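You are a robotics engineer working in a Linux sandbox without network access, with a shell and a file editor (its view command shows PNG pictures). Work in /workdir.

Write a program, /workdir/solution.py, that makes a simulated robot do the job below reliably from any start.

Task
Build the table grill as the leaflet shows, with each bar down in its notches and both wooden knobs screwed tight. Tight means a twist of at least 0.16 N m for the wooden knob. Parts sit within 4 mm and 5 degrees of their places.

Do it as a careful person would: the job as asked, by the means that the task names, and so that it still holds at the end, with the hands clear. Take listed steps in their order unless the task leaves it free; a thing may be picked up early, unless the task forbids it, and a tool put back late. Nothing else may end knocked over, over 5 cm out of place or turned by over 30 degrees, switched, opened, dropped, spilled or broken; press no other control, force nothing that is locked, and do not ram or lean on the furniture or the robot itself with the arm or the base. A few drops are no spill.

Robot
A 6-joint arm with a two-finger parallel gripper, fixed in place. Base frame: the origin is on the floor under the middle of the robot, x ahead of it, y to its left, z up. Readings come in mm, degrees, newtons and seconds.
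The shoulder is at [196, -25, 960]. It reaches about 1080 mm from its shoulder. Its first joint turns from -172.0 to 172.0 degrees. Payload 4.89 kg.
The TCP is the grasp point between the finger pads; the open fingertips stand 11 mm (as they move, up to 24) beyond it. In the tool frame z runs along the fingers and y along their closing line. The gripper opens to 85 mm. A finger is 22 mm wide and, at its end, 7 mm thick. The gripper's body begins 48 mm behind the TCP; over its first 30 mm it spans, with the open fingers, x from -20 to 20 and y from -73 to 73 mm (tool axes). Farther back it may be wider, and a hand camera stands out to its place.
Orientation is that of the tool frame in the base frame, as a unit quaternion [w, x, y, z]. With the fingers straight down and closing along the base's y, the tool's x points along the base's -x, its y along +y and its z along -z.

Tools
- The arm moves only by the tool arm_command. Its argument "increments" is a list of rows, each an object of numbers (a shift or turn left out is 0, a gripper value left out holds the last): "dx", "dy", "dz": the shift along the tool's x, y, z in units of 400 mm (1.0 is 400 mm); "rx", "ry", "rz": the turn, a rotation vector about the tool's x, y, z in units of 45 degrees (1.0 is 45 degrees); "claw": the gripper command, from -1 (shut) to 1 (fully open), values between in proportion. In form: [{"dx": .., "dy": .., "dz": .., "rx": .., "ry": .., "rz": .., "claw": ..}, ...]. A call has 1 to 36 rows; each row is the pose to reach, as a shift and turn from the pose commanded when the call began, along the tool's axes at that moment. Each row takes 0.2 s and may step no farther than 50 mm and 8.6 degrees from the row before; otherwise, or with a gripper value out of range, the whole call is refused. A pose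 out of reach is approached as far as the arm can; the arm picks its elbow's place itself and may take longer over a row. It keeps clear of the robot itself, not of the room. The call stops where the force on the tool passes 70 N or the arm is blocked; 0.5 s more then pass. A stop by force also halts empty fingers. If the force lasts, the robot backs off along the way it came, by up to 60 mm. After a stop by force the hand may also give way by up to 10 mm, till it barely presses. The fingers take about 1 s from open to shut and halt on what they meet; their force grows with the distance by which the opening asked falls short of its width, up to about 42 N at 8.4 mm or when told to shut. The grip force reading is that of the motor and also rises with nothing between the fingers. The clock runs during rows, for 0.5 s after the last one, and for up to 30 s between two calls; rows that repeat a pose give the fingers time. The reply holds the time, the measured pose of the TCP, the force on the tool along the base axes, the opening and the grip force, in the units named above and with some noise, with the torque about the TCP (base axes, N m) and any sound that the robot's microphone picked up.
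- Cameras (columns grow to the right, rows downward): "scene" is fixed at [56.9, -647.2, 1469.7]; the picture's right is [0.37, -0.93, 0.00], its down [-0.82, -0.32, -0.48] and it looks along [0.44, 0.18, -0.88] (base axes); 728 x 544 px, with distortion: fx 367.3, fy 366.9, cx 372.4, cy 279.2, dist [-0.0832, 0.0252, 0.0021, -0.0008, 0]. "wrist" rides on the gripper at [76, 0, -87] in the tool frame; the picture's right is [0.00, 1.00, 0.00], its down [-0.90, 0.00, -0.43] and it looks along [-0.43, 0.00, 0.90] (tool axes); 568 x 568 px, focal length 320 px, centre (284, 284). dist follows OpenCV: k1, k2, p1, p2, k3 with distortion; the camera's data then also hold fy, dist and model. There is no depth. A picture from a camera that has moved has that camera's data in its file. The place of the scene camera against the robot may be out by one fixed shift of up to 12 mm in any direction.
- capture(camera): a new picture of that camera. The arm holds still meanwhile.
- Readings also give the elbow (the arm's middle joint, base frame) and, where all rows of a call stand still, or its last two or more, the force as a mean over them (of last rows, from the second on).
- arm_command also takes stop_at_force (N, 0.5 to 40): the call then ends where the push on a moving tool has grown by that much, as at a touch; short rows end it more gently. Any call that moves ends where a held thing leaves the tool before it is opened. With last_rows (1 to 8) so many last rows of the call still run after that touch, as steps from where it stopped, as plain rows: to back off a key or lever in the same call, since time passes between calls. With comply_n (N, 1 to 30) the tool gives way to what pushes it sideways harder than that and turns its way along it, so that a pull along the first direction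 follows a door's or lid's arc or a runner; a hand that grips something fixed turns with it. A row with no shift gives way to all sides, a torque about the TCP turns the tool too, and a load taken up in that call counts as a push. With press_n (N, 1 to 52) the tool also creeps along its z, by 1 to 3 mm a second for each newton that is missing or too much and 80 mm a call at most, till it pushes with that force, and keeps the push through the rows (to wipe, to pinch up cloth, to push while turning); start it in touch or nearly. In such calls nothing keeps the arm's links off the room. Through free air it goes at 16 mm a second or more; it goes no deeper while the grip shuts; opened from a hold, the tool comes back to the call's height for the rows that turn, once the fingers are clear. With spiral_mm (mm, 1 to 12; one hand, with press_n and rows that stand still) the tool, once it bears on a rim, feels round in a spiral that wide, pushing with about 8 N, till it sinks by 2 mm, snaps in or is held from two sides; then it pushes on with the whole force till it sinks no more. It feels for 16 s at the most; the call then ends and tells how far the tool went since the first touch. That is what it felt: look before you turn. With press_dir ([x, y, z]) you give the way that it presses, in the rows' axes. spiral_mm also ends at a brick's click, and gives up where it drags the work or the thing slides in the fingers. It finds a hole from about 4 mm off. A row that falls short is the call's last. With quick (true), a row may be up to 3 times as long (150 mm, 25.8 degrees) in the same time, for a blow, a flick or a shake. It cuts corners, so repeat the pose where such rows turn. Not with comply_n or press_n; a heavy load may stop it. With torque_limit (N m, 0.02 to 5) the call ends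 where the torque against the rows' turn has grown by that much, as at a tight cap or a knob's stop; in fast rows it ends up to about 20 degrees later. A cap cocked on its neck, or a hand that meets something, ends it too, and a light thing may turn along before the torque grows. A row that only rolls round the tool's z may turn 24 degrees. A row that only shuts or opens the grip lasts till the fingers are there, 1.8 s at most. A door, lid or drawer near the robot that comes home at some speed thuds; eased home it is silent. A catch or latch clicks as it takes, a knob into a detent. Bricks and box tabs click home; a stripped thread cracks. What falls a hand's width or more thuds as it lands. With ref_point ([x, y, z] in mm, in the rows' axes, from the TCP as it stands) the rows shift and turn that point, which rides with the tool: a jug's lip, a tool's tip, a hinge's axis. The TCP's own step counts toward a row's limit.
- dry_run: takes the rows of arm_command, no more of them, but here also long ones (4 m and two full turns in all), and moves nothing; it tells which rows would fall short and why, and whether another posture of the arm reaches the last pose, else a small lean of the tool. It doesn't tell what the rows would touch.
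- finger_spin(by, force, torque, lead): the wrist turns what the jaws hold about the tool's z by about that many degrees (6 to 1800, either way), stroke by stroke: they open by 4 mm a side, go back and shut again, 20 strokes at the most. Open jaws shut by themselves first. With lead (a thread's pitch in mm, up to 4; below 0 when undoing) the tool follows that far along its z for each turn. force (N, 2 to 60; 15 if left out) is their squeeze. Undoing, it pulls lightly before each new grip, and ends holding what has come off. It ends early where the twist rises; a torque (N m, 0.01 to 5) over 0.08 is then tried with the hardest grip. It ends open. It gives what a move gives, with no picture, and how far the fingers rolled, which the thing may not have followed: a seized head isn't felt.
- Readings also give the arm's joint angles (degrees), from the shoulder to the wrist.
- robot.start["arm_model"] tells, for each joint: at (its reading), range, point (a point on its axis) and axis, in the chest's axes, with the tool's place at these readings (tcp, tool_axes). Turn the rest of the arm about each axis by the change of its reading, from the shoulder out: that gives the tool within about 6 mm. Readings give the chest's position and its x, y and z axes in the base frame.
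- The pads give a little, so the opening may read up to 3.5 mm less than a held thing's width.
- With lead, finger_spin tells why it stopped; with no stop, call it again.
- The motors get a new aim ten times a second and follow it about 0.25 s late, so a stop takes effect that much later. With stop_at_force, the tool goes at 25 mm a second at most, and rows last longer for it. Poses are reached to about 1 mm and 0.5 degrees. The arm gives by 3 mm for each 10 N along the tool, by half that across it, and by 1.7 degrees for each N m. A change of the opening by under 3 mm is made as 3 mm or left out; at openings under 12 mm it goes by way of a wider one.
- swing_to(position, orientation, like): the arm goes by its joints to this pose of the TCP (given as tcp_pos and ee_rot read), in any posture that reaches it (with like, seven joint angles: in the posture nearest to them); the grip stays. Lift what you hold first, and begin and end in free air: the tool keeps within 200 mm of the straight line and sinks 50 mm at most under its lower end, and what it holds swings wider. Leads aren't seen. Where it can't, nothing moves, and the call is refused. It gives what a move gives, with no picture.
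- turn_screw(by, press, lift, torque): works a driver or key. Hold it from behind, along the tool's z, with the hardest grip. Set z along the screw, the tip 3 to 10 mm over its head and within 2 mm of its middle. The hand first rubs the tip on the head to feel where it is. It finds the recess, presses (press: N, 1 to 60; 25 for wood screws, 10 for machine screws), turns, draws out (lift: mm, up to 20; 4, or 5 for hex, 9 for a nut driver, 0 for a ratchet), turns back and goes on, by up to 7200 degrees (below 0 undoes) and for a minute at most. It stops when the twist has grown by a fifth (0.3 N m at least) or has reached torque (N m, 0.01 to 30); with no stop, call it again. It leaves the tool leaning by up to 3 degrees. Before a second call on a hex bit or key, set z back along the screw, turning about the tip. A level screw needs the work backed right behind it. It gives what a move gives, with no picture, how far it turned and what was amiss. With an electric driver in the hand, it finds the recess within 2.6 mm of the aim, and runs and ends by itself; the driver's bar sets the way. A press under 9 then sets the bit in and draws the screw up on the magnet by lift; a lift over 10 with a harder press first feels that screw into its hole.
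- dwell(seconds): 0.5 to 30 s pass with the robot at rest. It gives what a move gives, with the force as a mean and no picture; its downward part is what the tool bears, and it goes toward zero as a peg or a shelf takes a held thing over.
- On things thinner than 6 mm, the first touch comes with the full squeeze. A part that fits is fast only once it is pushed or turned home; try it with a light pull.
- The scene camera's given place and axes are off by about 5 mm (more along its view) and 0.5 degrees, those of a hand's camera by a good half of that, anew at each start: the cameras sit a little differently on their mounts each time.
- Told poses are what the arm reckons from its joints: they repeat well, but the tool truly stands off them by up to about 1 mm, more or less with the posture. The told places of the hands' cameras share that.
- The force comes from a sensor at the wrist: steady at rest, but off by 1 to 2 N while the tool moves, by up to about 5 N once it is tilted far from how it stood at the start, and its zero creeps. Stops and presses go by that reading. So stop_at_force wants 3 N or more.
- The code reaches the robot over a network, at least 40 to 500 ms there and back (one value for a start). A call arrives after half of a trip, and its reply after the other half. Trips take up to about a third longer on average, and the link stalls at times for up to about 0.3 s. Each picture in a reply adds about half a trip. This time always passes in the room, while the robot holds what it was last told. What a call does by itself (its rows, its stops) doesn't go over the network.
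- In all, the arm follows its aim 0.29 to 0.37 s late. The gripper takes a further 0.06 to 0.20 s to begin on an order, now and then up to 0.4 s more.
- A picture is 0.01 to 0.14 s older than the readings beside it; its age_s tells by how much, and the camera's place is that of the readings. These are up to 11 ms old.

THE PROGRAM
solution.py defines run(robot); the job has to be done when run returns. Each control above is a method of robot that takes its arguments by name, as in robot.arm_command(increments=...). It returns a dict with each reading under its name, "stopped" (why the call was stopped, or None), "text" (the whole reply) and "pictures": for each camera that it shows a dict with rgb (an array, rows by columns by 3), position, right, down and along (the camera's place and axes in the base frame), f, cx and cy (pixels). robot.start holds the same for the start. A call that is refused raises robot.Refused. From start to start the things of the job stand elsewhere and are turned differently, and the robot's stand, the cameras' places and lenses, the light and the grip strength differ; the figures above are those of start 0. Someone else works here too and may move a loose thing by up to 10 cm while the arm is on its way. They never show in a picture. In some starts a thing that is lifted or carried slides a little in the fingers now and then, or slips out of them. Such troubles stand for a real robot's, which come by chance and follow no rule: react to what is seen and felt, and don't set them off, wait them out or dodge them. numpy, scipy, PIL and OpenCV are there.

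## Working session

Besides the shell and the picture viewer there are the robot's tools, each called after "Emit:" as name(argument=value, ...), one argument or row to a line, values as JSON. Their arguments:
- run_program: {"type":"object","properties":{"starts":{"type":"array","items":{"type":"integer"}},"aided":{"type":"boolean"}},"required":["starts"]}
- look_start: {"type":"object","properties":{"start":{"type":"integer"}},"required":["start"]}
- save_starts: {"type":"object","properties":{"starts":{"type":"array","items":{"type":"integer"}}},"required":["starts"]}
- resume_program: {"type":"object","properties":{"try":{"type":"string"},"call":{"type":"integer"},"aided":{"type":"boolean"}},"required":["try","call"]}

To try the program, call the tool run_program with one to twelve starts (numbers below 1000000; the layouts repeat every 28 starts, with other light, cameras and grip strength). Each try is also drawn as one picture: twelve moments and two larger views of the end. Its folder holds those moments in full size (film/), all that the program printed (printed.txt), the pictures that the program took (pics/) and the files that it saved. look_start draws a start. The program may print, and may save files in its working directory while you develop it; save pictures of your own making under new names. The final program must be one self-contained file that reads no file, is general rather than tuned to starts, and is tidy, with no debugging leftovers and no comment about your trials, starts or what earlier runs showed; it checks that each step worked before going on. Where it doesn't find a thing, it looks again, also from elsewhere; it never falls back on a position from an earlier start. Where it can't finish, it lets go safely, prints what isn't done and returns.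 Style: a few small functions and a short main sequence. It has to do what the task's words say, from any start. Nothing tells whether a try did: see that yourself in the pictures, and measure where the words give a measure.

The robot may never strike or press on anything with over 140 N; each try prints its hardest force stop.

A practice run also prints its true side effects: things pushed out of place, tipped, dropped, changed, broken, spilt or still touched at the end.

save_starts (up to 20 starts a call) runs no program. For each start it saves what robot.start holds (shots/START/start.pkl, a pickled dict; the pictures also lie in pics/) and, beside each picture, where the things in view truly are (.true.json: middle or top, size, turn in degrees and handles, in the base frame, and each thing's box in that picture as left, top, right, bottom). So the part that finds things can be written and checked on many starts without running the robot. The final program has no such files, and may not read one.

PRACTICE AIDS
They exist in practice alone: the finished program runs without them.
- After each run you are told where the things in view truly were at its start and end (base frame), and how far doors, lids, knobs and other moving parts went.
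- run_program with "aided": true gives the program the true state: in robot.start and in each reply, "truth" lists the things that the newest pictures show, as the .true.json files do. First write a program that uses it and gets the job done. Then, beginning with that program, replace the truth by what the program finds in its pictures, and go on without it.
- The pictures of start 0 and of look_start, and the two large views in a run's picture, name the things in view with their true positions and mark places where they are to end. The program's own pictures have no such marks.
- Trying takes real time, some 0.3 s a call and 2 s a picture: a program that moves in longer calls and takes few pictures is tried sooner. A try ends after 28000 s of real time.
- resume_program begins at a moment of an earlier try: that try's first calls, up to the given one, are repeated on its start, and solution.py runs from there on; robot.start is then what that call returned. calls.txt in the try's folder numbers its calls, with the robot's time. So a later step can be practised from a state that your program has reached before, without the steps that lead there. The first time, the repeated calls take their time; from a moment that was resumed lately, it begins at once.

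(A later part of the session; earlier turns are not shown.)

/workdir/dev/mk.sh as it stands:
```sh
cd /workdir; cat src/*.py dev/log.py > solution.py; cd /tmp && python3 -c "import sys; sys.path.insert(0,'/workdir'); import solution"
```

View /workdir/t.png

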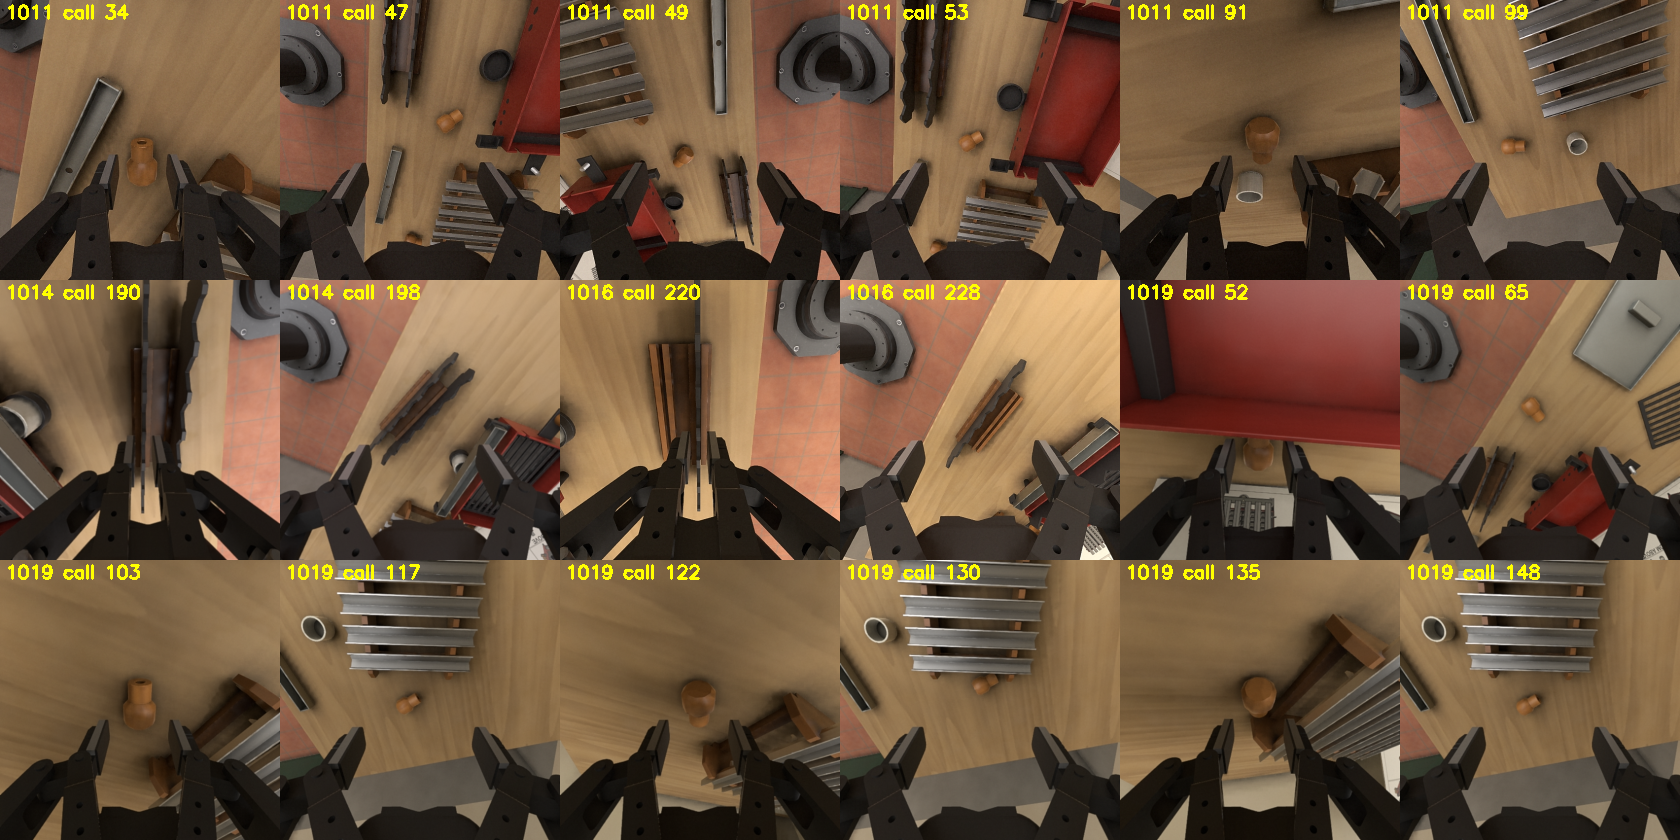

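Emit:
run_program(
  starts=[1020,1021,1022,1023,1024,1025,1026,1027,1028],
)

```text
start 1020: the program ran to its end; ended at 1243 s after 401 calls; force stops 0; side effects: none; picture: runs/052_start1020/film.png
truly, at the start (base frame, mm): grill firebox middle [715.0, 209.0, 793.0], turned -87.0 degrees; ash pan middle [603.0, 598.0, 759.0], turned 102.0 degrees; coal grate middle [864.0, 537.0, 760.0], turned 157.0 degrees; notched comb middle [522.0, 154.0, 781.0], turned -87.0 degrees; notched comb middle [560.0, 155.0, 781.0], turned -87.0 degrees; grill bar middle [840.0, -72.0, 791.0], turned -94.0 degrees; grill bar middle [837.0, -110.0, 791.0], turned -94.0 degrees; grill bar middle [834.0, -148.0, 791.0], turned -94.0 degrees; grill bar middle [831.0, -186.0, 791.0], turned -94.0 degrees; grill bar middle [829.0, -224.0, 791.0], turned -94.0 degrees; grill bar middle [826.0, -262.0, 791.0], turned -94.0 degrees; drip cup middle [863.0, 119.0, 765.0], turned 139.0 degrees; fat gutter middle [527.0, -126.0, 759.0], turned -83.0 degrees; wooden knob middle [683.0, -105.0, 766.0], turned -37.0 degrees; wooden knob middle [654.0, -226.0, 766.0], turned -126.0 degrees; comb stand middle [541.0, 154.0, 758.0], turned -87.0 degrees
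truly, at the end (base frame, mm): grill firebox middle [715.0, 208.0, 793.0], turned -87.0 degrees; ash pan middle [739.0, 209.0, 791.0], turned 93.0 degrees; coal grate middle [740.0, 209.0, 813.0], turned 93.0 degrees; notched comb middle [790.0, 212.0, 839.0], turned 93.0 degrees; notched comb middle [690.0, 208.0, 834.0], turned 93.0 degrees; grill bar middle [735.0, 305.0, 853.0], turned -88.0 degrees; grill bar middle [736.0, 267.0, 853.0], turned -88.0 degrees; grill bar middle [739.0, 229.0, 853.0], turned -88.0 degrees; grill bar middle [740.0, 191.0, 853.0], turned -88.0 degrees; grill bar middle [742.0, 153.0, 853.0], turned -88.0 degrees; grill bar middle [743.0, 115.0, 853.0], turned -88.0 degrees; drip cup middle [643.0, 204.0, 793.0], turned 145.0 degrees; fat gutter middle [643.0, 205.0, 827.0], turned 93.0 degrees; wooden knob middle [732.0, 367.0, 839.0], turned -64.0 degrees; wooden knob middle [747.0, 52.0, 839.0], turned -115.0 degrees; comb stand middle [542.0, 155.0, 758.0], turned -87.0 degrees
Setback: the ash pan has moved
The grill is built.

start 1021: the program ran to its end; ended at 1279 s after 396 calls; force stops 0; side effects: none; picture: runs/052_start1021/film.png
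truly, at the start (base frame, mm): grill firebox middle [787.0, 75.0, 793.0], turned -100.0 degrees; ash pan middle [641.0, 425.0, 759.0], turned 82.0 degrees; coal grate middle [960.0, 416.0, 760.0], turned -97.0 degrees; notched comb middle [544.0, 107.0, 781.0], turned -105.0 degrees; notched comb middle [580.0, 97.0, 781.0], turned -105.0 degrees; grill bar middle [833.0, -179.0, 791.0], turned -94.0 degrees; grill bar middle [830.0, -217.0, 791.0], turned -94.0 degrees; grill bar middle [828.0, -254.0, 791.0], turned -94.0 degrees; grill bar middle [825.0, -292.0, 791.0], turned -94.0 degrees; grill bar middle [823.0, -330.0, 791.0], turned -94.0 degrees; grill bar middle [820.0, -368.0, 791.0], turned -94.0 degrees; drip cup middle [672.0, -182.0, 765.0], turned 74.0 degrees; fat gutter middle [525.0, -162.0, 759.0], turned -92.0 degrees; wooden knob middle [688.0, -403.0, 766.0], turned -89.0 degrees; wooden knob middle [639.0, -255.0, 766.0], turned -26.0 degrees
truly, at the end (base frame, mm): grill firebox middle [787.0, 74.0, 793.0], turned -100.0 degrees; ash pan middle [810.0, 70.0, 791.0], turned 80.0 degrees; coal grate middle [811.0, 69.0, 813.0], turned -100.0 degrees; notched comb middle [861.0, 60.0, 839.0], turned -100.0 degrees; notched comb middle [762.0, 78.0, 834.0], turned -100.0 degrees; grill bar middle [828.0, 163.0, 853.0], turned -100.0 degrees; grill bar middle [821.0, 126.0, 853.0], turned -100.0 degrees; grill bar middle [814.0, 88.0, 853.0], turned -100.0 degrees; grill bar middle [807.0, 51.0, 853.0], turned -100.0 degrees; grill bar middle [800.0, 13.0, 853.0], turned -100.0 degrees; grill bar middle [793.0, -24.0, 853.0], turned -101.0 degrees; drip cup middle [716.0, 86.0, 793.0], turned 87.0 degrees; fat gutter middle [715.0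, 86.0, 827.0], turned 80.0 degrees; wooden knob middle [783.0, -86.0, 839.0], turned 128.0 degrees; wooden knob middle [839.0, 225.0, 839.0], turned -78.0 degrees; comb stand middle [562.0, 102.0, 758.0], turned -105.0 degrees
Setback: the knob has moved
The grill is built.

start 1022: the program ran to its end; ended at 1355 s after 433 calls; force stops 0; side effects: none; picture: runs/052_start1022/film.png
truly, at the start (base frame, mm): grill firebox middle [887.0, 190.0, 793.0], turned -80.0 degrees; ash pan middle [732.0, 504.0, 759.0], turned -77.0 degrees; coal grate middle [974.0, 528.0, 760.0], turned -14.0 degrees; notched comb middle [660.0, 186.0, 781.0], turned -104.0 degrees; notched comb middle [696.0, 176.0, 781.0], turned -104.0 degrees; grill bar middle [869.0, -99.0, 791.0], turned -90.0 degrees; grill bar middle [870.0, -137.0, 791.0], turned -90.0 degrees; grill bar middle [870.0, -175.0, 791.0], turned -90.0 degrees; grill bar middle [870.0, -213.0, 791.0], turned -90.0 degrees; grill bar middle [870.0, -251.0, 791.0], turned -90.0 degrees; grill bar middle [870.0, -289.0, 791.0], turned -90.0 degrees; drip cup middle [701.0, -34.0, 765.0], turned -123.0 degrees; fat gutter middle [636.0, -230.0, 759.0], turned -99.0 degrees; wooden knob middle [705.0, -182.0, 766.0], turned 69.0 degrees; wooden knob middle [711.0, -288.0, 766.0], turned 166.0 degrees; comb stand middle [678.0, 181.0, 758.0], turned -104.0 degrees
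truly, at the end (base frame, mm): grill firebox middle [877.0, 190.0, 793.0], turned -81.0 degrees; ash pan middle [900.0, 193.0, 791.0], turned -81.0 degrees; coal grate middle [902.0, 194.0, 813.0], turned -81.0 degrees; notched comb middle [951.0, 203.0, 839.0], turned 99.0 degrees; notched comb middle [852.0, 186.0, 835.0], turned 99.0 degrees; grill bar middle [885.0, 288.0, 853.0], turned -80.0 degrees; grill bar middle [891.0, 250.0, 853.0], turned -80.0 degrees; grill bar middle [898.0, 213.0, 853.0], turned -80.0 degrees; grill bar middle [904.0, 175.0, 853.0], turned -80.0 degrees; grill bar middle [910.0, 138.0, 853.0], turned -80.0 degrees; grill bar middle [916.0, 100.0, 853.0], turned -80.0 degrees; drip cup middle [806.0, 178.0, 793.0], turned -104.0 degrees; fat gutter middle [806.0, 178.0, 827.0], turned -81.0 degrees; wooden knob middle [875.0, 350.0, 839.0], turned 152.0 degrees; wooden knob middle [927.0, 38.0, 839.0], turned -94.0 degrees; comb stand middle [678.0, 181.0, 758.0], turned -104.0 degrees
Setback: the gutter has moved
The grill is built.

start 1023: the program ran to its end; ended at 1219 s after 401 calls; force stops 0; side effects: none; picture: runs/052_start1023/film.png
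truly, at the start (base frame, mm): grill firebox middle [759.0, 44.0, 793.0], turned -90.0 degrees; ash pan middle [671.0, 370.0, 759.0], turned -76.0 degrees; coal grate middle [889.0, 375.0, 760.0], turned 76.0 degrees; notched comb middle [582.0, 104.0, 781.0], turned -81.0 degrees; notched comb middle [620.0, 111.0, 781.0], turned -81.0 degrees; grill bar middle [818.0, -191.0, 791.0], turned -94.0 degrees; grill bar middle [816.0, -228.0, 791.0], turned -94.0 degrees; grill bar middle [813.0, -266.0, 791.0], turned -94.0 degrees; grill bar middle [811.0, -304.0, 791.0], turned -94.0 degrees; grill bar middle [808.0, -342.0, 791.0], turned -94.0 degrees; grill bar middle [805.0, -380.0, 791.0], turned -94.0 degrees; drip cup middle [912.0, -45.0, 765.0], turned 116.0 degrees; fat gutter middle [669.0, -290.0, 759.0], turned -84.0 degrees; wooden knob middle [855.0, -458.0, 766.0], turned 141.0 degrees; wooden knob middle [588.0, -183.0, 766.0], turned 99.0 degrees; comb stand middle [601.0, 108.0, 758.0], turned -81.0 degrees
truly, at the end (base frame, mm): grill firebox middle [758.0, 44.0, 793.0], turned -90.0 degrees; ash pan middle [782.0, 44.0, 791.0], turned -90.0 degrees; coal grate middle [783.0, 44.0, 813.0], turned 91.0 degrees; notched comb middle [833.0, 45.0, 839.0], turned -90.0 degrees; notched comb middle [733.0, 44.0, 834.0], turned -90.0 degrees; grill bar middle [781.0, 140.0, 853.0], turned -90.0 degrees; grill bar middle [782.0, 102.0, 853.0], turned -90.0 degrees; grill bar middle [782.0, 64.0, 853.0], turned -90.0 degrees; grill bar middle [782.0, 26.0, 853.0], turned -90.0 degrees; grill bar middle [782.0, -12.0, 853.0], turned -90.0 degrees; grill bar middle [783.0, -50.0, 853.0], turned -90.0 degrees; drip cup middle [686.0, 44.0, 793.0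], turned 127.0 degrees; fat gutter middle [686.0, 43.0, 827.0], turned -90.0 degrees; wooden knob middle [783.0, -114.0, 839.0], turned -81.0 degrees; wooden knob middle [782.0, 202.0, 839.0], turned 135.0 degrees; comb stand middle [601.0, 108.0, 758.0], turned -81.0 degrees
The grill is built.

start 1024: the program ran to its end; ended at 1344 s after 428 calls; force stops 0; side effects: none; picture: runs/052_start1024/film.png
truly, at the start (base frame, mm): grill firebox middle [930.0, 167.0, 793.0], turned -85.0 degrees; ash pan middle [741.0, 457.0, 759.0], turned -90.0 degrees; coal grate middle [960.0, 488.0, 760.0], turned 25.0 degrees; notched comb middle [735.0, 157.0, 781.0], turned -76.0 degrees; notched comb middle [771.0, 167.0, 781.0], turned -76.0 degrees; grill bar middle [908.0, -82.0, 791.0], turned -92.0 degrees; grill bar middle [907.0, -120.0, 791.0], turned -92.0 degrees; grill bar middle [906.0, -158.0, 791.0], turned -92.0 degrees; grill bar middle [905.0, -196.0, 791.0], turned -92.0 degrees; grill bar middle [904.0, -234.0, 791.0], turned -92.0 degrees; grill bar middle [902.0, -272.0, 791.0], turned -92.0 degrees; drip cup middle [675.0, -125.0, 765.0], turned -34.0 degrees; fat gutter middle [1003.0, -403.0, 759.0], turned -3.0 degrees; wooden knob middle [709.0, -55.0, 766.0], turned -152.0 degrees; wooden knob middle [713.0, -241.0, 766.0], turned -135.0 degrees
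truly, at the end (base frame, mm): grill firebox middle [885.0, 148.0, 793.0], turned -76.0 degrees; ash pan middle [909.0, 153.0, 791.0], turned -75.0 degrees; coal grate middle [907.0, 152.0, 813.0], turned 104.0 degrees; notched comb middle [957.0, 166.0, 839.0], turned -76.0 degrees; notched comb middle [860.0, 142.0, 834.0], turned 104.0 degrees; grill bar middle [884.0, 246.0, 853.0], turned -76.0 degrees; grill bar middle [894.0, 209.0, 853.0], turned -76.0 degrees; grill bar middle [904.0, 172.0, 853.0], turned -76.0 degrees; grill bar middle [913.0, 135.0, 853.0], turned -76.0 degrees; grill bar middle [921.0, 99.0, 853.0], turned -76.0 degrees; grill bar middle [931.0, 62.0, 853.0], turned -76.0 degrees; drip cup middle [815.0, 129.0, 793.0], turned 27.0 degrees; fat gutter middle [814.0, 130.0, 827.0], turned -76.0 degrees; wooden knob middle [869.0, 307.0, 839.0], turned 156.0 degrees; wooden knob middle [948.0, 1.0, 839.0], turned 170.0 degrees; comb stand middle [753.0, 162.0, 758.0], turned -76.0 degrees
Setback: the hand was stopped, or lost its load, as it rose
The grill is built.

start 1025: the program ran to its end; ended at 1254 s after 415 calls; force stops 0; side effects: none; picture: runs/052_start1025/film.png
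truly, at the start (base frame, mm): grill firebox middle [883.0, 119.0, 793.0], turned -96.0 degrees; ash pan middle [738.0, 426.0, 759.0], turned -81.0 degrees; coal grate middle [996.0, 457.0, 760.0], turned -72.0 degrees; notched comb middle [689.0, 87.0, 781.0], turned -92.0 degrees; notched comb middle [727.0, 86.0, 781.0], turned -92.0 degrees; grill bar middle [927.0, -122.0, 791.0], turned -85.0 degrees; grill bar middle [930.0, -159.0, 791.0], turned -85.0 degrees; grill bar middle [933.0, -197.0, 791.0], turned -85.0 degrees; grill bar middle [936.0, -235.0, 791.0], turned -85.0 degrees; grill bar middle [939.0, -273.0, 791.0], turned -85.0 degrees; grill bar middle [942.0, -311.0, 791.0], turned -85.0 degrees; drip cup middle [791.0, -148.0, 765.0], turned -78.0 degrees; fat gutter middle [667.0, -181.0, 759.0], turned 79.0 degrees; wooden knob middle [752.0, -239.0, 766.0], turned -160.0 degrees; wooden knob middle [739.0, -373.0, 766.0], turned 55.0 degrees
truly, at the end (base frame, mm): grill firebox middle [881.0, 120.0, 793.0], turned -94.0 degrees; ash pan middle [906.0, 119.0, 791.0], turned -94.0 degrees; coal grate middle [905.0, 121.0, 813.0], turned -94.0 degrees; notched comb middle [956.0, 116.0, 839.0], turned 86.0 degrees; notched comb middle [856.0, 122.0, 834.0], turned 86.0 degrees; grill bar middle [911.0, 214.0, 853.0], turned -93.0 degrees; grill bar middle [910.0, 176.0, 853.0], turned -93.0 degrees; grill bar middle [907.0, 138.0, 853.0], turned -93.0 degrees; grill bar middle [904.0, 100.0, 853.0], turned -93.0 degrees; grill bar middle [901.0, 62.0, 853.0], turned -93.0 degrees; grill bar middle [898.0, 24.0, 853.0], turned 87.0 degrees; drip cup middle [810.0, 124.0, 793.0], turned -70.0 degrees; fat gutter middle [809.0, 125.0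, 827.0], turned -94.0 degrees; wooden knob middle [916.0, 276.0, 839.0], turned 134.0 degrees; wooden knob middle [895.0, -39.0, 839.0], turned -132.0 degrees; comb stand middle [708.0, 87.0, 758.0], turned -92.0 degrees
Setback: the hand was stopped, or lost its load, as it rose
The grill is built.

start 1026: the program ran to its end; ended at 1182 s after 389 calls; force stops 0; side effects: none; picture: runs/052_start1026/film.png
truly, at the start (base frame, mm): grill firebox middle [946.0, 160.0, 793.0], turned -101.0 degrees; ash pan middle [726.0, 498.0, 759.0], turned -85.0 degrees; coal grate middle [955.0, 520.0, 760.0], turned 123.0 degrees; notched comb middle [697.0, 146.0, 781.0], turned -106.0 degrees; notched comb middle [733.0, 135.0, 781.0], turned -106.0 degrees; grill bar middle [918.0, -74.0, 791.0], turned -90.0 degrees; grill bar middle [918.0, -112.0, 791.0], turned -90.0 degrees; grill bar middle [918.0, -150.0, 791.0], turned -90.0 degrees; grill bar middle [918.0, -188.0, 791.0], turned -90.0 degrees; grill bar middle [918.0, -226.0, 791.0], turned -90.0 degrees; grill bar middle [918.0, -264.0, 791.0], turned -90.0 degrees; drip cup middle [766.0, -52.0, 765.0], turned -84.0 degrees; fat gutter middle [677.0, -125.0, 759.0], turned -87.0 degrees; wooden knob middle [771.0, -125.0, 766.0], turned -54.0 degrees; wooden knob middle [765.0, -234.0, 766.0], turned 87.0 degrees; comb stand middle [715.0, 140.0, 758.0], turned -106.0 degrees
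truly, at the end (base frame, mm): grill firebox middle [887.0, 145.0, 793.0], turned -83.0 degrees; ash pan middle [912.0, 148.0, 791.0], turned -83.0 degrees; coal grate middle [910.0, 148.0, 813.0], turned 97.0 degrees; notched comb middle [961.0, 153.0, 839.0], turned 97.0 degrees; notched comb middle [862.0, 142.0, 834.0], turned 97.0 degrees; grill bar middle [898.0, 242.0, 853.0], turned -84.0 degrees; grill bar middle [904.0, 204.0, 853.0], turned -84.0 degrees; grill bar middle [908.0, 166.0, 853.0], turned -84.0 degrees; grill bar middle [912.0, 129.0, 853.0], turned -84.0 degrees; grill bar middle [918.0, 91.0, 853.0], turned -84.0 degrees; grill bar middle [921.0, 53.0, 853.0], turned -84.0 degrees; drip cup middle [815.0, 136.0, 793.0], turned -68.0 degrees; fat gutter middle [814.0, 136.0, 827.0], turned -83.0 degrees; wooden knob middle [892.0, 305.0, 839.0], turned -77.0 degrees; wooden knob middle [930.0, -9.0, 839.0], turned 156.0 degrees; comb stand middle [715.0, 140.0, 758.0], turned -106.0 degrees
The grill is built.

start 1027: the program ran to its end; ended at 1320 s after 425 calls; force stops 0; side effects: none; picture: runs/052_start1027/film.png
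truly, at the start (base frame, mm): grill firebox middle [780.0, 109.0, 793.0], turned -87.0 degrees; ash pan middle [633.0, 548.0, 759.0], turned 86.0 degrees; coal grate middle [876.0, 435.0, 760.0], turned -153.0 degrees; notched comb middle [577.0, 107.0, 781.0], turned -84.0 degrees; notched comb middle [614.0, 112.0, 781.0], turned -84.0 degrees; grill bar middle [824.0, -130.0, 791.0], turned -88.0 degrees; grill bar middle [826.0, -168.0, 791.0], turned -88.0 degrees; grill bar middle [827.0, -206.0, 791.0], turned -88.0 degrees; grill bar middle [828.0, -244.0, 791.0], turned -88.0 degrees; grill bar middle [829.0, -282.0, 791.0], turned -88.0 degrees; grill bar middle [831.0, -320.0, 791.0], turned -88.0 degrees; drip cup middle [670.0, -346.0, 765.0], turned -159.0 degrees; fat gutter middle [606.0, -283.0, 759.0], turned 86.0 degrees; wooden knob middle [596.0, -79.0, 766.0], turned -156.0 degrees; wooden knob middle [834.0, -446.0, 766.0], turned 132.0 degrees
truly, at the end (base frame, mm): grill firebox middle [779.0, 109.0, 793.0], turned -87.0 degrees; ash pan middle [805.0, 111.0, 791.0], turned 93.0 degrees; coal grate middle [804.0, 111.0, 813.0], turned 92.0 degrees; notched comb middle [854.0, 113.0, 839.0], turned -87.0 degrees; notched comb middle [754.0, 109.0, 834.0], turned -88.0 degrees; grill bar middle [800.0, 206.0, 853.0], turned -87.0 degrees; grill bar middle [801.0, 168.0, 853.0], turned -87.0 degrees; grill bar middle [802.0, 130.0, 853.0], turned -87.0 degrees; grill bar middle [804.0, 92.0, 853.0], turned -87.0 degrees; grill bar middle [806.0, 54.0, 853.0], turned -87.0 degrees; grill bar middle [807.0, 16.0, 853.0], turned -87.0 degrees; drip cup middle [708.0, 106.0, 793.0], turned -130.0 degrees; fat gutter middle [706.0, 106.0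, 827.0], turned 92.0 degrees; wooden knob middle [797.0, 268.0, 839.0], turned 145.0 degrees; wooden knob middle [811.0, -47.0, 839.0], turned -106.0 degrees; comb stand middle [595.0, 110.0, 758.0], turned -84.0 degrees
Setback: the hand was stopped, or lost its load, as it rose
Setback: the drip cup has moved
The grill is built.

start 1028: the program ran to its end; ended at 1361 s after 400 calls; force stops 0; side effects: none; picture: runs/052_start1028/film.png
truly, at the start (base frame, mm): grill firebox middle [741.0, 56.0, 793.0], turned -87.0 degrees; ash pan middle [587.0, 361.0, 759.0], turned 81.0 degrees; coal grate middle [809.0, 382.0, 760.0], turned -61.0 degrees; notched comb middle [537.0, -7.0, 781.0], turned -79.0 degrees; notched comb middle [574.0, 1.0, 781.0], turned -79.0 degrees; grill bar middle [791.0, -175.0, 791.0], turned -83.0 degrees; grill bar middle [796.0, -213.0, 791.0], turned -83.0 degrees; grill bar middle [801.0, -251.0, 791.0], turned -83.0 degrees; grill bar middle [805.0, -288.0, 791.0], turned -83.0 degrees; grill bar middle [810.0, -326.0, 791.0], turned -83.0 degrees; grill bar middle [815.0, -364.0, 791.0], turned -83.0 degrees; drip cup middle [614.0, -188.0, 765.0], turned -165.0 degrees; fat gutter middle [630.0, -344.0, 759.0], turned -70.0 degrees; wooden knob middle [699.0, -503.0, 766.0], turned 90.0 degrees; wooden knob middle [553.0, -174.0, 766.0], turned 109.0 degrees
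truly, at the end (base frame, mm): grill firebox middle [740.0, 56.0, 793.0], turned -87.0 degrees; ash pan middle [765.0, 58.0, 791.0], turned 93.0 degrees; coal grate middle [765.0, 57.0, 813.0], turned -87.0 degrees; notched comb middle [815.0, 60.0, 839.0], turned -87.0 degrees; notched comb middle [714.0, 56.0, 834.0], turned -87.0 degrees; grill bar middle [759.0, 153.0, 853.0], turned -87.0 degrees; grill bar middle [762.0, 115.0, 853.0], turned -87.0 degrees; grill bar middle [763.0, 77.0, 853.0], turned -87.0 degrees; grill bar middle [764.0, 39.0, 853.0], turned -87.0 degrees; grill bar middle [767.0, 1.0, 853.0], turned -87.0 degrees; grill bar middle [768.0, -37.0, 853.0], turned -87.0 degrees; drip cup middle [668.0, 53.0, 793.0], turned -112.0 degrees; fat gutter middle [668.0, 53.0, 827.0], turned -87.0 degrees; wooden knob middle [772.0, -100.0, 839.0], turned 98.0 degrees; wooden knob middle [757.0, 215.0, 839.0], turned 137.0 degrees; comb stand middle [556.0, -3.0, 758.0], turned -79.0 degrees
The grill is built.
```

Emit:
run_program(
  starts=[1029,1030,1031,1032,1033,1034,1035,1036,1037],
)

```text
start 1029: the program ran to its end; ended at 1162 s after 385 calls; force stops 0; side effects: none; picture: runs/053_start1029/film.png
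truly, at the start (base frame, mm): grill firebox middle [728.0, 243.0, 793.0], turned -91.0 degrees; ash pan middle [620.0, 626.0, 759.0], turned 72.0 degrees; coal grate middle [883.0, 572.0, 760.0], turned -58.0 degrees; notched comb middle [543.0, 308.0, 781.0], turned -95.0 degrees; notched comb middle [581.0, 304.0, 781.0], turned -95.0 degrees; grill bar middle [833.0, -65.0, 791.0], turned -111.0 degrees; grill bar middle [819.0, -101.0, 791.0], turned -111.0 degrees; grill bar middle [806.0, -136.0, 791.0], turned -111.0 degrees; grill bar middle [792.0, -172.0, 791.0], turned -111.0 degrees; grill bar middle [778.0, -207.0, 791.0], turned -111.0 degrees; grill bar middle [765.0, -243.0, 791.0], turned -111.0 degrees; drip cup middle [860.0, 33.0, 765.0], turned -88.0 degrees; fat gutter middle [535.0, -127.0, 759.0], turned -92.0 degrees; wooden knob middle [597.0, -111.0, 766.0], turned -23.0 degrees; wooden knob middle [629.0, -202.0, 766.0], turned -51.0 degrees
truly, at the end (base frame, mm): grill firebox middle [728.0, 243.0, 793.0], turned -91.0 degrees; ash pan middle [752.0, 242.0, 791.0], turned 89.0 degrees; coal grate middle [753.0, 243.0, 813.0], turned -91.0 degrees; notched comb middle [803.0, 242.0, 839.0], turned -91.0 degrees; notched comb middle [702.0, 243.0, 834.0], turned -91.0 degrees; grill bar middle [755.0, 337.0, 853.0], turned -91.0 degrees; grill bar middle [752.0, 299.0, 853.0], turned -91.0 degrees; grill bar middle [753.0, 261.0, 853.0], turned -91.0 degrees; grill bar middle [752.0, 223.0, 853.0], turned -91.0 degrees; grill bar middle [751.0, 185.0, 853.0], turned -91.0 degrees; grill bar middle [750.0, 147.0, 853.0], turned -91.0 degrees; drip cup middle [655.0, 245.0, 793.0], turned -90.0 degrees; fat gutter middle [655.0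, 244.0, 827.0], turned 89.0 degrees; wooden knob middle [755.0, 401.0, 839.0], turned -52.0 degrees; wooden knob middle [750.0, 85.0, 839.0], turned -75.0 degrees; comb stand middle [562.0, 306.0, 758.0], turned -95.0 degrees
The grill is built.

start 1030: the program ran to its end; ended at 1427 s after 419 calls; force stops 0; side effects: none; picture: runs/053_start1030/film.png
truly, at the start (base frame, mm): grill firebox middle [854.0, 248.0, 793.0], turned -99.0 degrees; ash pan middle [649.0, 634.0, 759.0], turned 98.0 degrees; coal grate middle [910.0, 633.0, 760.0], turned 165.0 degrees; notched comb middle [604.0, 239.0, 781.0], turned -102.0 degrees; notched comb middle [641.0, 231.0, 781.0], turned -102.0 degrees; grill bar middle [806.0, 8.0, 791.0], turned -85.0 degrees; grill bar middle [809.0, -29.0, 791.0], turned -85.0 degrees; grill bar middle [813.0, -67.0, 791.0], turned -85.0 degrees; grill bar middle [816.0, -105.0, 791.0], turned -85.0 degrees; grill bar middle [819.0, -143.0, 791.0], turned -85.0 degrees; grill bar middle [822.0, -181.0, 791.0], turned -85.0 degrees; drip cup middle [659.0, 29.0, 765.0], turned -18.0 degrees; fat gutter middle [591.0, -94.0, 759.0], turned -92.0 degrees; wooden knob middle [645.0, -49.0, 772.0], turned -88.0 degrees; wooden knob middle [873.0, -308.0, 766.0], turned 8.0 degrees; bar rack middle [814.0, -86.0, 775.0], turned -85.0 degrees
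truly, at the end (base frame, mm): grill firebox middle [853.0, 241.0, 793.0], turned -78.0 degrees; ash pan middle [877.0, 245.0, 791.0], turned 102.0 degrees; coal grate middle [877.0, 246.0, 813.0], turned -78.0 degrees; notched comb middle [926.0, 257.0, 839.0], turned 102.0 degrees; notched comb middle [828.0, 236.0, 834.0], turned 102.0 degrees; grill bar middle [856.0, 339.0, 853.0], turned 102.0 degrees; grill bar middle [864.0, 302.0, 853.0], turned -78.0 degrees; grill bar middle [872.0, 265.0, 853.0], turned -78.0 degrees; grill bar middle [880.0, 228.0, 853.0], turned -78.0 degrees; grill bar middle [888.0, 191.0, 853.0], turned -78.0 degrees; grill bar middle [896.0, 153.0, 853.0], turned -78.0 degrees; drip cup middle [782.0, 226.0, 793.0], turned 0.0 degrees; fat gutter middle [782.0, 225.0, 827.0], turned -78.0 degrees; wooden knob middle [910.0, 91.0, 839.0], turned -64.0 degrees; wooden knob middle [844.0, 400.0, 839.0], turned 4.0 degrees; comb stand middle [622.0, 235.0, 758.0], turned -102.0 degrees
Setback: the knob has moved
The grill is built.

start 1031: the program ran to its end; ended at 1642 s after 483 calls; force stops 0; side effects: none; picture: runs/053_start1031/film.png
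truly, at the start (base frame, mm): grill firebox middle [891.0, 160.0, 793.0], turned -86.0 degrees; ash pan middle [710.0, 498.0, 759.0], turned -88.0 degrees; coal grate middle [926.0, 523.0, 760.0], turned -21.0 degrees; notched comb middle [646.0, 178.0, 781.0], turned -84.0 degrees; notched comb middle [684.0, 182.0, 781.0], turned -84.0 degrees; grill bar middle [878.0, -105.0, 791.0], turned -90.0 degrees; grill bar middle [878.0, -143.0, 791.0], turned -90.0 degrees; grill bar middle [878.0, -181.0, 791.0], turned -90.0 degrees; grill bar middle [879.0, -219.0, 791.0], turned -90.0 degrees; grill bar middle [879.0, -257.0, 791.0], turned -90.0 degrees; grill bar middle [879.0, -295.0, 791.0], turned -90.0 degrees; drip cup middle [687.0, -290.0, 765.0], turned 167.0 degrees; fat gutter middle [749.0, -294.0, 759.0], turned -89.0 degrees; wooden knob middle [662.0, -130.0, 766.0], turned 118.0 degrees; wooden knob middle [716.0, -53.0, 766.0], turned -176.0 degrees; comb stand middle [665.0, 180.0, 758.0], turned -84.0 degrees
truly, at the end (base frame, mm): grill firebox middle [846.0, 152.0, 793.0], turned -61.0 degrees; ash pan middle [867.0, 164.0, 791.0], turned -61.0 degrees; coal grate middle [795.0, 400.0, 760.0], turned 171.0 degrees; notched comb middle [646.0, 178.0, 781.0], turned -84.0 degrees; notched comb middle [684.0, 182.0, 781.0], turned -84.0 degrees; grill bar middle [878.0, -105.0, 791.0], turned -90.0 degrees; grill bar middle [878.0, -143.0, 791.0], turned -90.0 degrees; grill bar middle [878.0, -181.0, 791.0], turned -90.0 degrees; grill bar middle [879.0, -219.0, 791.0], turned -90.0 degrees; grill bar middle [879.0, -257.0, 791.0], turned -90.0 degrees; grill bar middle [879.0, -295.0, 791.0], turned -90.0 degrees; drip cup middle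 [687.0, -290.0, 765.0], turned 167.0 degrees; fat gutter middle [749.0, -294.0, 759.0], turned -89.0 degrees; wooden knob middle [943.0, 25.0, 839.0], turned 179.0 degrees; wooden knob middle [791.0, 302.0, 839.0], turned 170.0 degrees; comb stand middle [665.0, 180.0, 758.0], turned -84.0 degrees
Setback: the coal grate has moved
Setback: the coal grate didn't go into its seat
Setback: the coal grate didn't go into its seat
Setback: the coal grate didn't go into its seat
Setback: the coal grate didn't go into its seat
Setback: the coal grate didn't go into its seat
Setback: the coal grate didn't go into its seat
Not built in: coal grate, drip cup, gutter, comb, comb, bar, bar, bar, bar, bar, bar

start 1032: the program ran to its end; ended at 1305 s after 423 calls; force stops 0; side effects: none; picture: runs/053_start1032/film.png
truly, at the start (base frame, mm): grill firebox middle [895.0, 152.0, 793.0], turned -93.0 degrees; ash pan middle [753.0, 531.0, 759.0], turned -115.0 degrees; coal grate middle [988.0, 511.0, 760.0], turned -110.0 degrees; notched comb middle [712.0, 252.0, 781.0], turned -95.0 degrees; notched comb middle [750.0, 248.0, 781.0], turned -95.0 degrees; grill bar middle [900.0, -92.0, 791.0], turned -80.0 degrees; grill bar middle [907.0, -130.0, 791.0], turned -80.0 degrees; grill bar middle [913.0, -167.0, 791.0], turned -80.0 degrees; grill bar middle [920.0, -205.0, 791.0], turned -80.0 degrees; grill bar middle [927.0, -242.0, 791.0], turned -80.0 degrees; grill bar middle [934.0, -279.0, 791.0], turned -80.0 degrees; drip cup middle [762.0, -78.0, 765.0], turned -98.0 degrees; fat gutter middle [693.0, -106.0, 759.0], turned -88.0 degrees; wooden knob middle [754.0, -268.0, 766.0], turned 25.0 degrees; wooden knob middle [737.0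, -331.0, 766.0], turned 84.0 degrees; comb stand middle [731.0, 250.0, 758.0], turned -95.0 degrees
truly, at the end (base frame, mm): grill firebox middle [884.0, 146.0, 793.0], turned -87.0 degrees; ash pan middle [909.0, 147.0, 791.0], turned -87.0 degrees; coal grate middle [908.0, 147.0, 813.0], turned 93.0 degrees; notched comb middle [958.0, 151.0, 839.0], turned 93.0 degrees; notched comb middle [859.0, 145.0, 834.0], turned 93.0 degrees; grill bar middle [903.0, 243.0, 853.0], turned -87.0 degrees; grill bar middle [904.0, 205.0, 853.0], turned -87.0 degrees; grill bar middle [906.0, 167.0, 853.0], turned -87.0 degrees; grill bar middle [909.0, 129.0, 853.0], turned -87.0 degrees; grill bar middle [910.0, 91.0, 853.0], turned -87.0 degrees; grill bar middle [913.0, 53.0, 853.0], turned 93.0 degrees; drip cup middle [812.0, 141.0, 793.0], turned -83.0 degrees; fat gutter middle [811.0, 142.0, 827.0], turned -87.0 degrees; wooden knob middle [899.0, 305.0, 839.0], turned -90.0 degrees; wooden knob middle [918.0, -10.0, 839.0], turned 154.0 degrees; comb stand middle [731.0, 250.0, 758.0], turned -95.0 degrees
The grill is built.

start 1033: the program ran to its end; ended at 1129 s after 379 calls; force stops 0; side effects: none; picture: runs/053_start1033/film.png
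truly, at the start (base frame, mm): grill firebox middle [762.0, 212.0, 793.0], turned -87.0 degrees; ash pan middle [627.0, 528.0, 759.0], turned 111.0 degrees; coal grate middle [821.0, 542.0, 760.0], turned -94.0 degrees; notched comb middle [539.0, 245.0, 781.0], turned -80.0 degrees; notched comb middle [577.0, 251.0, 781.0], turned -80.0 degrees; grill bar middle [854.0, -61.0, 791.0], turned -96.0 degrees; grill bar middle [850.0, -99.0, 791.0], turned -96.0 degrees; grill bar middle [847.0, -137.0, 791.0], turned -96.0 degrees; grill bar middle [843.0, -174.0, 791.0], turned -96.0 degrees; grill bar middle [839.0, -212.0, 791.0], turned -96.0 degrees; grill bar middle [835.0, -250.0, 791.0], turned -96.0 degrees; drip cup middle [611.0, 36.0, 765.0], turned 175.0 degrees; fat gutter middle [598.0, -124.0, 759.0], turned -108.0 degrees; wooden knob middle [662.0, -291.0, 766.0], turned 21.0 degrees; wooden knob middle [551.0, 45.0, 766.0], turned 66.0 degrees
truly, at the end (base frame, mm): grill firebox middle [763.0, 212.0, 793.0], turned -87.0 degrees; ash pan middle [788.0, 213.0, 791.0], turned 93.0 degrees; coal grate middle [787.0, 213.0, 813.0], turned -87.0 degrees; notched comb middle [838.0, 216.0, 839.0], turned -87.0 degrees; notched comb middle [737.0, 211.0, 834.0], turned -87.0 degrees; grill bar middle [783.0, 308.0, 853.0], turned -88.0 degrees; grill bar middle [784.0, 270.0, 853.0], turned -88.0 degrees; grill bar middle [786.0, 232.0, 853.0], turned -88.0 degrees; grill bar middle [788.0, 195.0, 853.0], turned -88.0 degrees; grill bar middle [789.0, 157.0, 853.0], turned -88.0 degrees; grill bar middle [791.0, 119.0, 853.0], turned -88.0 degrees; drip cup middle [691.0, 209.0, 793.0], turned -166.0 degrees; fat gutter middle [690.0, 209.0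, 827.0], turned 93.0 degrees; wooden knob middle [795.0, 56.0, 839.0], turned 69.0 degrees; wooden knob middle [780.0, 371.0, 839.0], turned -70.0 degrees; comb stand middle [558.0, 248.0, 758.0], turned -80.0 degrees
The grill is built.

start 1034: the program ran to its end; ended at 1216 s after 413 calls; force stops 0; side effects: none; picture: runs/053_start1034/film.png
truly, at the start (base frame, mm): grill firebox middle [912.0, 174.0, 793.0], turned 91.0 degrees; ash pan middle [676.0, 412.0, 759.0], turned 76.0 degrees; coal grate middle [913.0, 549.0, 760.0], turned 145.0 degrees; notched comb middle [653.0, 115.0, 781.0], turned -74.0 degrees; notched comb middle [689.0, 125.0, 781.0], turned -74.0 degrees; grill bar middle [839.0, -100.0, 791.0], turned -79.0 degrees; grill bar middle [846.0, -138.0, 791.0], turned -79.0 degrees; grill bar middle [854.0, -175.0, 791.0], turned -79.0 degrees; grill bar middle [861.0, -212.0, 791.0], turned -79.0 degrees; grill bar middle [868.0, -250.0, 791.0], turned -79.0 degrees; grill bar middle [875.0, -287.0, 791.0], turned -79.0 degrees; drip cup middle [696.0, -140.0, 765.0], turned 106.0 degrees; fat gutter middle [615.0, -208.0, 759.0], turned -90.0 degrees; wooden knob middle [769.0, 18.0, 766.0], turned -81.0 degrees; wooden knob middle [690.0, -261.0, 766.0], turned 21.0 degrees; comb stand middle [671.0, 120.0, 758.0], turned -74.0 degrees
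truly, at the end (base frame, mm): grill firebox middle [889.0, 171.0, 793.0], turned 101.0 degrees; ash pan middle [864.0, 166.0, 791.0], turned 101.0 degrees; coal grate middle [865.0, 167.0, 813.0], turned 101.0 degrees; notched comb middle [816.0, 157.0, 839.0], turned -79.0 degrees; notched comb middle [914.0, 176.0, 834.0], turned -79.0 degrees; grill bar middle [881.0, 73.0, 853.0], turned 101.0 degrees; grill bar middle [877.0, 111.0, 853.0], turned -79.0 degrees; grill bar middle [869.0, 148.0, 853.0], turned -79.0 degrees; grill bar middle [862.0, 185.0, 853.0], turned -79.0 degrees; grill bar middle [854.0, 222.0, 853.0], turned -79.0 degrees; grill bar middle [847.0, 260.0, 853.0], turned -79.0 degrees; fat gutter middle [959.0, 185.0, 827.0], turned 101.0 degrees; wooden knob middle [895.0, 12.0, 839.0], turned -103.0 degrees; wooden knob middle [835.0, 322.0, 839.0], turned -79.0 degrees; comb stand middle [671.0, 120.0, 758.0], turned -74.0 degrees; leaflet middle [1160.0, 186.0, 883.0], turned -91.0 degrees
The grill is built.

start 1035: the program ran to its end; ended at 1245 s after 402 calls; force stops 0; side effects: none; picture: runs/053_start1035/film.png
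truly, at the start (base frame, mm): grill firebox middle [805.0, 154.0, 793.0], turned -105.0 degrees; ash pan middle [644.0, 502.0, 759.0], turned -112.0 degrees; coal grate middle [872.0, 532.0, 760.0], turned -90.0 degrees; notched comb middle [593.0, 92.0, 781.0], turned -95.0 degrees; notched comb middle [631.0, 88.0, 781.0], turned -95.0 degrees; grill bar middle [803.0, -113.0, 791.0], turned -87.0 degrees; grill bar middle [805.0, -151.0, 791.0], turned -87.0 degrees; grill bar middle [807.0, -189.0, 791.0], turned -87.0 degrees; grill bar middle [809.0, -227.0, 791.0], turned -87.0 degrees; grill bar middle [811.0, -265.0, 791.0], turned -87.0 degrees; grill bar middle [813.0, -303.0, 791.0], turned -87.0 degrees; drip cup middle [667.0, -334.0, 765.0], turned 38.0 degrees; fat gutter middle [585.0, -216.0, 759.0], turned -87.0 degrees; wooden knob middle [820.0, -372.0, 766.0], turned -168.0 degrees; wooden knob middle [667.0, -215.0, 766.0], turned 74.0 degrees; comb stand middle [612.0, 90.0, 758.0], turned -95.0 degrees
truly, at the end (base frame, mm): grill firebox middle [805.0, 154.0, 793.0], turned -104.0 degrees; ash pan middle [829.0, 148.0, 791.0], turned -105.0 degrees; coal grate middle [829.0, 148.0, 813.0], turned -104.0 degrees; notched comb middle [877.0, 135.0, 839.0], turned -104.0 degrees; notched comb middle [780.0, 161.0, 834.0], turned -104.0 degrees; grill bar middle [853.0, 240.0, 853.0], turned -105.0 degrees; grill bar middle [843.0, 203.0, 853.0], turned -105.0 degrees; grill bar middle [834.0, 166.0, 853.0], turned -105.0 degrees; grill bar middle [823.0, 130.0, 853.0], turned -105.0 degrees; grill bar middle [813.0, 93.0, 853.0], turned -105.0 degrees; grill bar middle [804.0, 56.0, 853.0], turned -105.0 degrees; drip cup middle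 [735.0, 172.0, 793.0], turned 35.0 degrees; fat gutter middle [735.0, 172.0, 827.0], turned 76.0 degrees; wooden knob middle [789.0, -5.0, 839.0], turned -147.0 degrees; wooden knob middle [868.0, 301.0, 839.0], turned -159.0 degrees; comb stand middle [612.0, 90.0, 758.0], turned -95.0 degrees
Setback: the knob has moved
The grill is built.

start 1036: the program ran to its end; ended at 1669 s after 392 calls; force stops 0; side effects: none; picture: runs/053_start1036/film.png
truly, at the start (base frame, mm): grill firebox middle [802.0, -349.0, 793.0], turned -122.0 degrees; ash pan middle [959.0, -25.0, 759.0], turned -107.0 degrees; coal grate middle [1116.0, -149.0, 760.0], turned 52.0 degrees; notched comb middle [638.0, -214.0, 781.0], turned -142.0 degrees; notched comb middle [662.0, -244.0, 781.0], turned -142.0 degrees; grill bar middle [654.0, -610.0, 791.0], turned -135.0 degrees; grill bar middle [627.0, -637.0, 791.0], turned -135.0 degrees; grill bar middle [601.0, -664.0, 791.0], turned -135.0 degrees; grill bar middle [574.0, -691.0, 791.0], turned -135.0 degrees; grill bar middle [547.0, -718.0, 791.0], turned -135.0 degrees; grill bar middle [520.0, -745.0, 791.0], turned -135.0 degrees; drip cup middle [506.0, -425.0, 765.0], turned -46.0 degrees; fat gutter middle [399.0, -425.0, 759.0], turned -139.0 degrees; wooden knob middle [501.0, -311.0, 766.0], turned 128.0 degrees; wooden knob middle [417.0, -604.0, 766.0], turned -41.0 degrees
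truly, at the end (base frame, mm): grill firebox middle [800.0, -346.0, 793.0], turned -122.0 degrees; ash pan middle [821.0, -359.0, 791.0], turned -122.0 degrees; coal grate middle [1121.0, -155.0, 760.0], turned 64.0 degrees; notched comb middle [638.0, -214.0, 781.0], turned -142.0 degrees; notched comb middle [662.0, -244.0, 781.0], turned -142.0 degrees; grill bar middle [654.0, -610.0, 791.0], turned -135.0 degrees; drip cup middle [506.0, -425.0, 765.0], turned -46.0 degrees; fat gutter middle [399.0, -425.0, 759.0], turned -139.0 degrees; wooden knob middle [905.0, -226.0, 839.0], turned 109.0 degrees; wooden knob middle [736.0, -493.0, 839.0], turned -131.0 degrees; firelighter box middle [1354.0, -265.0, 805.0], turned -128.0 degrees; leaflet middle [983.0, -550.0, 883.0], turned -131.0 degrees
Setback: the jaws missed the coal grate
Not built in: coal grate, drip cup, gutter, comb, comb, bar, bar, bar, bar, bar, bar

start 1037: the program ran to its end; ended at 1126 s after 381 calls; force stops 0; side effects: none; picture: runs/053_start1037/film.png
truly, at the start (base frame, mm): grill firebox middle [877.0, 42.0, 793.0], turned 84.0 degrees; ash pan middle [736.0, 490.0, 759.0], turned 63.0 degrees; coal grate middle [1000.0, 471.0, 760.0], turned -143.0 degrees; notched comb middle [652.0, 114.0, 781.0], turned -88.0 degrees; notched comb middle [690.0, 115.0, 781.0], turned -88.0 degrees; grill bar middle [880.0, -195.0, 791.0], turned -93.0 degrees; grill bar middle [878.0, -233.0, 791.0], turned -93.0 degrees; grill bar middle [876.0, -271.0, 791.0], turned -93.0 degrees; grill bar middle [874.0, -309.0, 791.0], turned -93.0 degrees; grill bar middle [872.0, -347.0, 791.0], turned -93.0 degrees; grill bar middle [870.0, -385.0, 791.0],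 turned -93.0 degrees; drip cup middle [741.0, -229.0, 765.0], turned -104.0 degrees; fat gutter middle [659.0, -217.0, 759.0], turned 88.0 degrees; wooden knob middle [796.0, -458.0, 766.0], turned -7.0 degrees; wooden knob middle [713.0, -394.0, 766.0], turned -172.0 degrees
truly, at the end (base frame, mm): grill firebox middle [876.0, 41.0, 793.0], turned 84.0 degrees; ash pan middle [852.0, 43.0, 791.0], turned 84.0 degrees; coal grate middle [852.0, 43.0, 813.0], turned -96.0 degrees; notched comb middle [802.0, 49.0, 839.0], turned -96.0 degrees; notched comb middle [902.0, 39.0, 834.0], turned -96.0 degrees; grill bar middle [843.0, -51.0, 853.0], turned -96.0 degrees; grill bar middle [846.0, -13.0, 853.0], turned -96.0 degrees; grill bar middle [851.0, 25.0, 853.0], turned -96.0 degrees; grill bar middle [855.0, 62.0, 853.0], turned -96.0 degrees; grill bar middle [858.0, 100.0, 853.0], turned -96.0 degrees; grill bar middle [863.0, 138.0, 853.0], turned -96.0 degrees; fat gutter middle [949.0, 33.0, 827.0], turned 84.0 degrees; wooden knob middle [869.0, 200.0, 839.0], turned -69.0 degrees; wooden knob middle [835.0, -114.0, 839.0], turned -140.0 degrees; comb stand middle [671.0, 114.0, 758.0], turned -88.0 degrees; leaflet middle [1134.0, 102.0, 883.0], turned -97.0 degrees
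The grill is built.
```

```bash
cd /workdir && sh dev/mk.sh
```

```text
(no output)
```

Emit:
run_program(
  starts=[1031,1036],
  aided=true,
)

```text
start 1031: the program ran to its end; ended at 1204 s after 391 calls; force stops 0; side effects: none; picture: runs/054_start1031/film.png
truly, at the start (base frame, mm): grill firebox middle [891.0, 160.0, 793.0], turned -86.0 degrees; ash pan middle [710.0, 498.0, 759.0], turned -88.0 degrees; coal grate middle [926.0, 523.0, 760.0], turned -21.0 degrees; notched comb middle [646.0, 178.0, 781.0], turned -84.0 degrees; notched comb middle [684.0, 182.0, 781.0], turned -84.0 degrees; grill bar middle [878.0, -105.0, 791.0], turned -90.0 degrees; grill bar middle [878.0, -143.0, 791.0], turned -90.0 degrees; grill bar middle [878.0, -181.0, 791.0], turned -90.0 degrees; grill bar middle [879.0, -219.0, 791.0], turned -90.0 degrees; grill bar middle [879.0, -257.0, 791.0], turned -90.0 degrees; grill bar middle [879.0, -295.0, 791.0], turned -90.0 degrees; drip cup middle [687.0, -290.0, 765.0], turned 167.0 degrees; fat gutter middle [749.0, -294.0, 759.0], turned -89.0 degrees; wooden knob middle [662.0, -130.0, 766.0], turned 118.0 degrees; wooden knob middle [716.0, -53.0, 766.0], turned -176.0 degrees; comb stand middle [665.0, 180.0, 758.0], turned -84.0 degrees
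truly, at the end (base frame, mm): grill firebox middle [884.0, 153.0, 793.0], turned -81.0 degrees; ash pan middle [908.0, 156.0, 791.0], turned -80.0 degrees; coal grate middle [908.0, 156.0, 813.0], turned -81.0 degrees; notched comb middle [957.0, 164.0, 839.0], turned -81.0 degrees; notched comb middle [858.0, 149.0, 834.0], turned -81.0 degrees; grill bar middle [893.0, 251.0, 853.0], turned -81.0 degrees; grill bar middle [898.0, 213.0, 853.0], turned -81.0 degrees; grill bar middle [904.0, 175.0, 853.0], turned -81.0 degrees; grill bar middle [910.0, 138.0, 853.0], turned -81.0 degrees; grill bar middle [916.0, 100.0, 853.0], turned -81.0 degrees; grill bar middle [922.0, 63.0, 853.0], turned -81.0 degrees; drip cup middle [813.0, 141.0, 793.0], turned -144.0 degrees; fat gutter middle [811.0, 141.0, 827.0], turned 99.0 degrees; wooden knob middle [933.0, 0.0, 839.0], turned 166.0 degrees; wooden knob middle [883.0, 312.0, 839.0], turned 151.0 degrees; comb stand middle [665.0, 180.0, 758.0], turned -84.0 degrees
The grill is built.

start 1036: the program ran to its end; ended at 1682 s after 387 calls; force stops 0; side effects: none; picture: runs/054_start1036/film.png
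truly, at the start (base frame, mm): grill firebox middle [802.0, -349.0, 793.0], turned -122.0 degrees; ash pan middle [959.0, -25.0, 759.0], turned -107.0 degrees; coal grate middle [1116.0, -149.0, 760.0], turned 52.0 degrees; notched comb middle [638.0, -214.0, 781.0], turned -142.0 degrees; notched comb middle [662.0, -244.0, 781.0], turned -142.0 degrees; grill bar middle [654.0, -610.0, 791.0], turned -135.0 degrees; grill bar middle [627.0, -637.0, 791.0], turned -135.0 degrees; grill bar middle [601.0, -664.0, 791.0], turned -135.0 degrees; grill bar middle [574.0, -691.0, 791.0], turned -135.0 degrees; grill bar middle [547.0, -718.0, 791.0], turned -135.0 degrees; grill bar middle [520.0, -745.0, 791.0], turned -135.0 degrees; drip cup middle [506.0, -425.0, 765.0], turned -46.0 degrees; fat gutter middle [399.0, -425.0, 759.0], turned -139.0 degrees; wooden knob middle [501.0, -311.0, 766.0], turned 128.0 degrees; wooden knob middle [417.0, -604.0, 766.0], turned -41.0 degrees
truly, at the end (base frame, mm): grill firebox middle [802.0, -347.0, 793.0], turned -122.0 degrees; ash pan middle [821.0, -359.0, 791.0], turned -122.0 degrees; coal grate middle [1121.0, -151.0, 760.0], turned 82.0 degrees; notched comb middle [638.0, -214.0, 781.0], turned -142.0 degrees; notched comb middle [662.0, -244.0, 781.0], turned -142.0 degrees; grill bar middle [654.0, -610.0, 791.0], turned -135.0 degrees; drip cup middle [506.0, -425.0, 765.0], turned -46.0 degrees; fat gutter middle [399.0, -425.0, 759.0], turned -139.0 degrees; wooden knob middle [906.0, -225.0, 839.0], turned 93.0 degrees; wooden knob middle [739.0, -494.0, 839.0], turned -130.0 degrees; firelighter box middle [1354.0, -265.0, 805.0], turned -128.0 degrees; leaflet middle [983.0, -550.0, 883.0], turned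 -131.0 degrees
Setback: the hand was stopped, or lost its load, as it rose
Not built in: coal grate, drip cup, gutter, comb, comb, bar, bar, bar, bar, bar, bar
```

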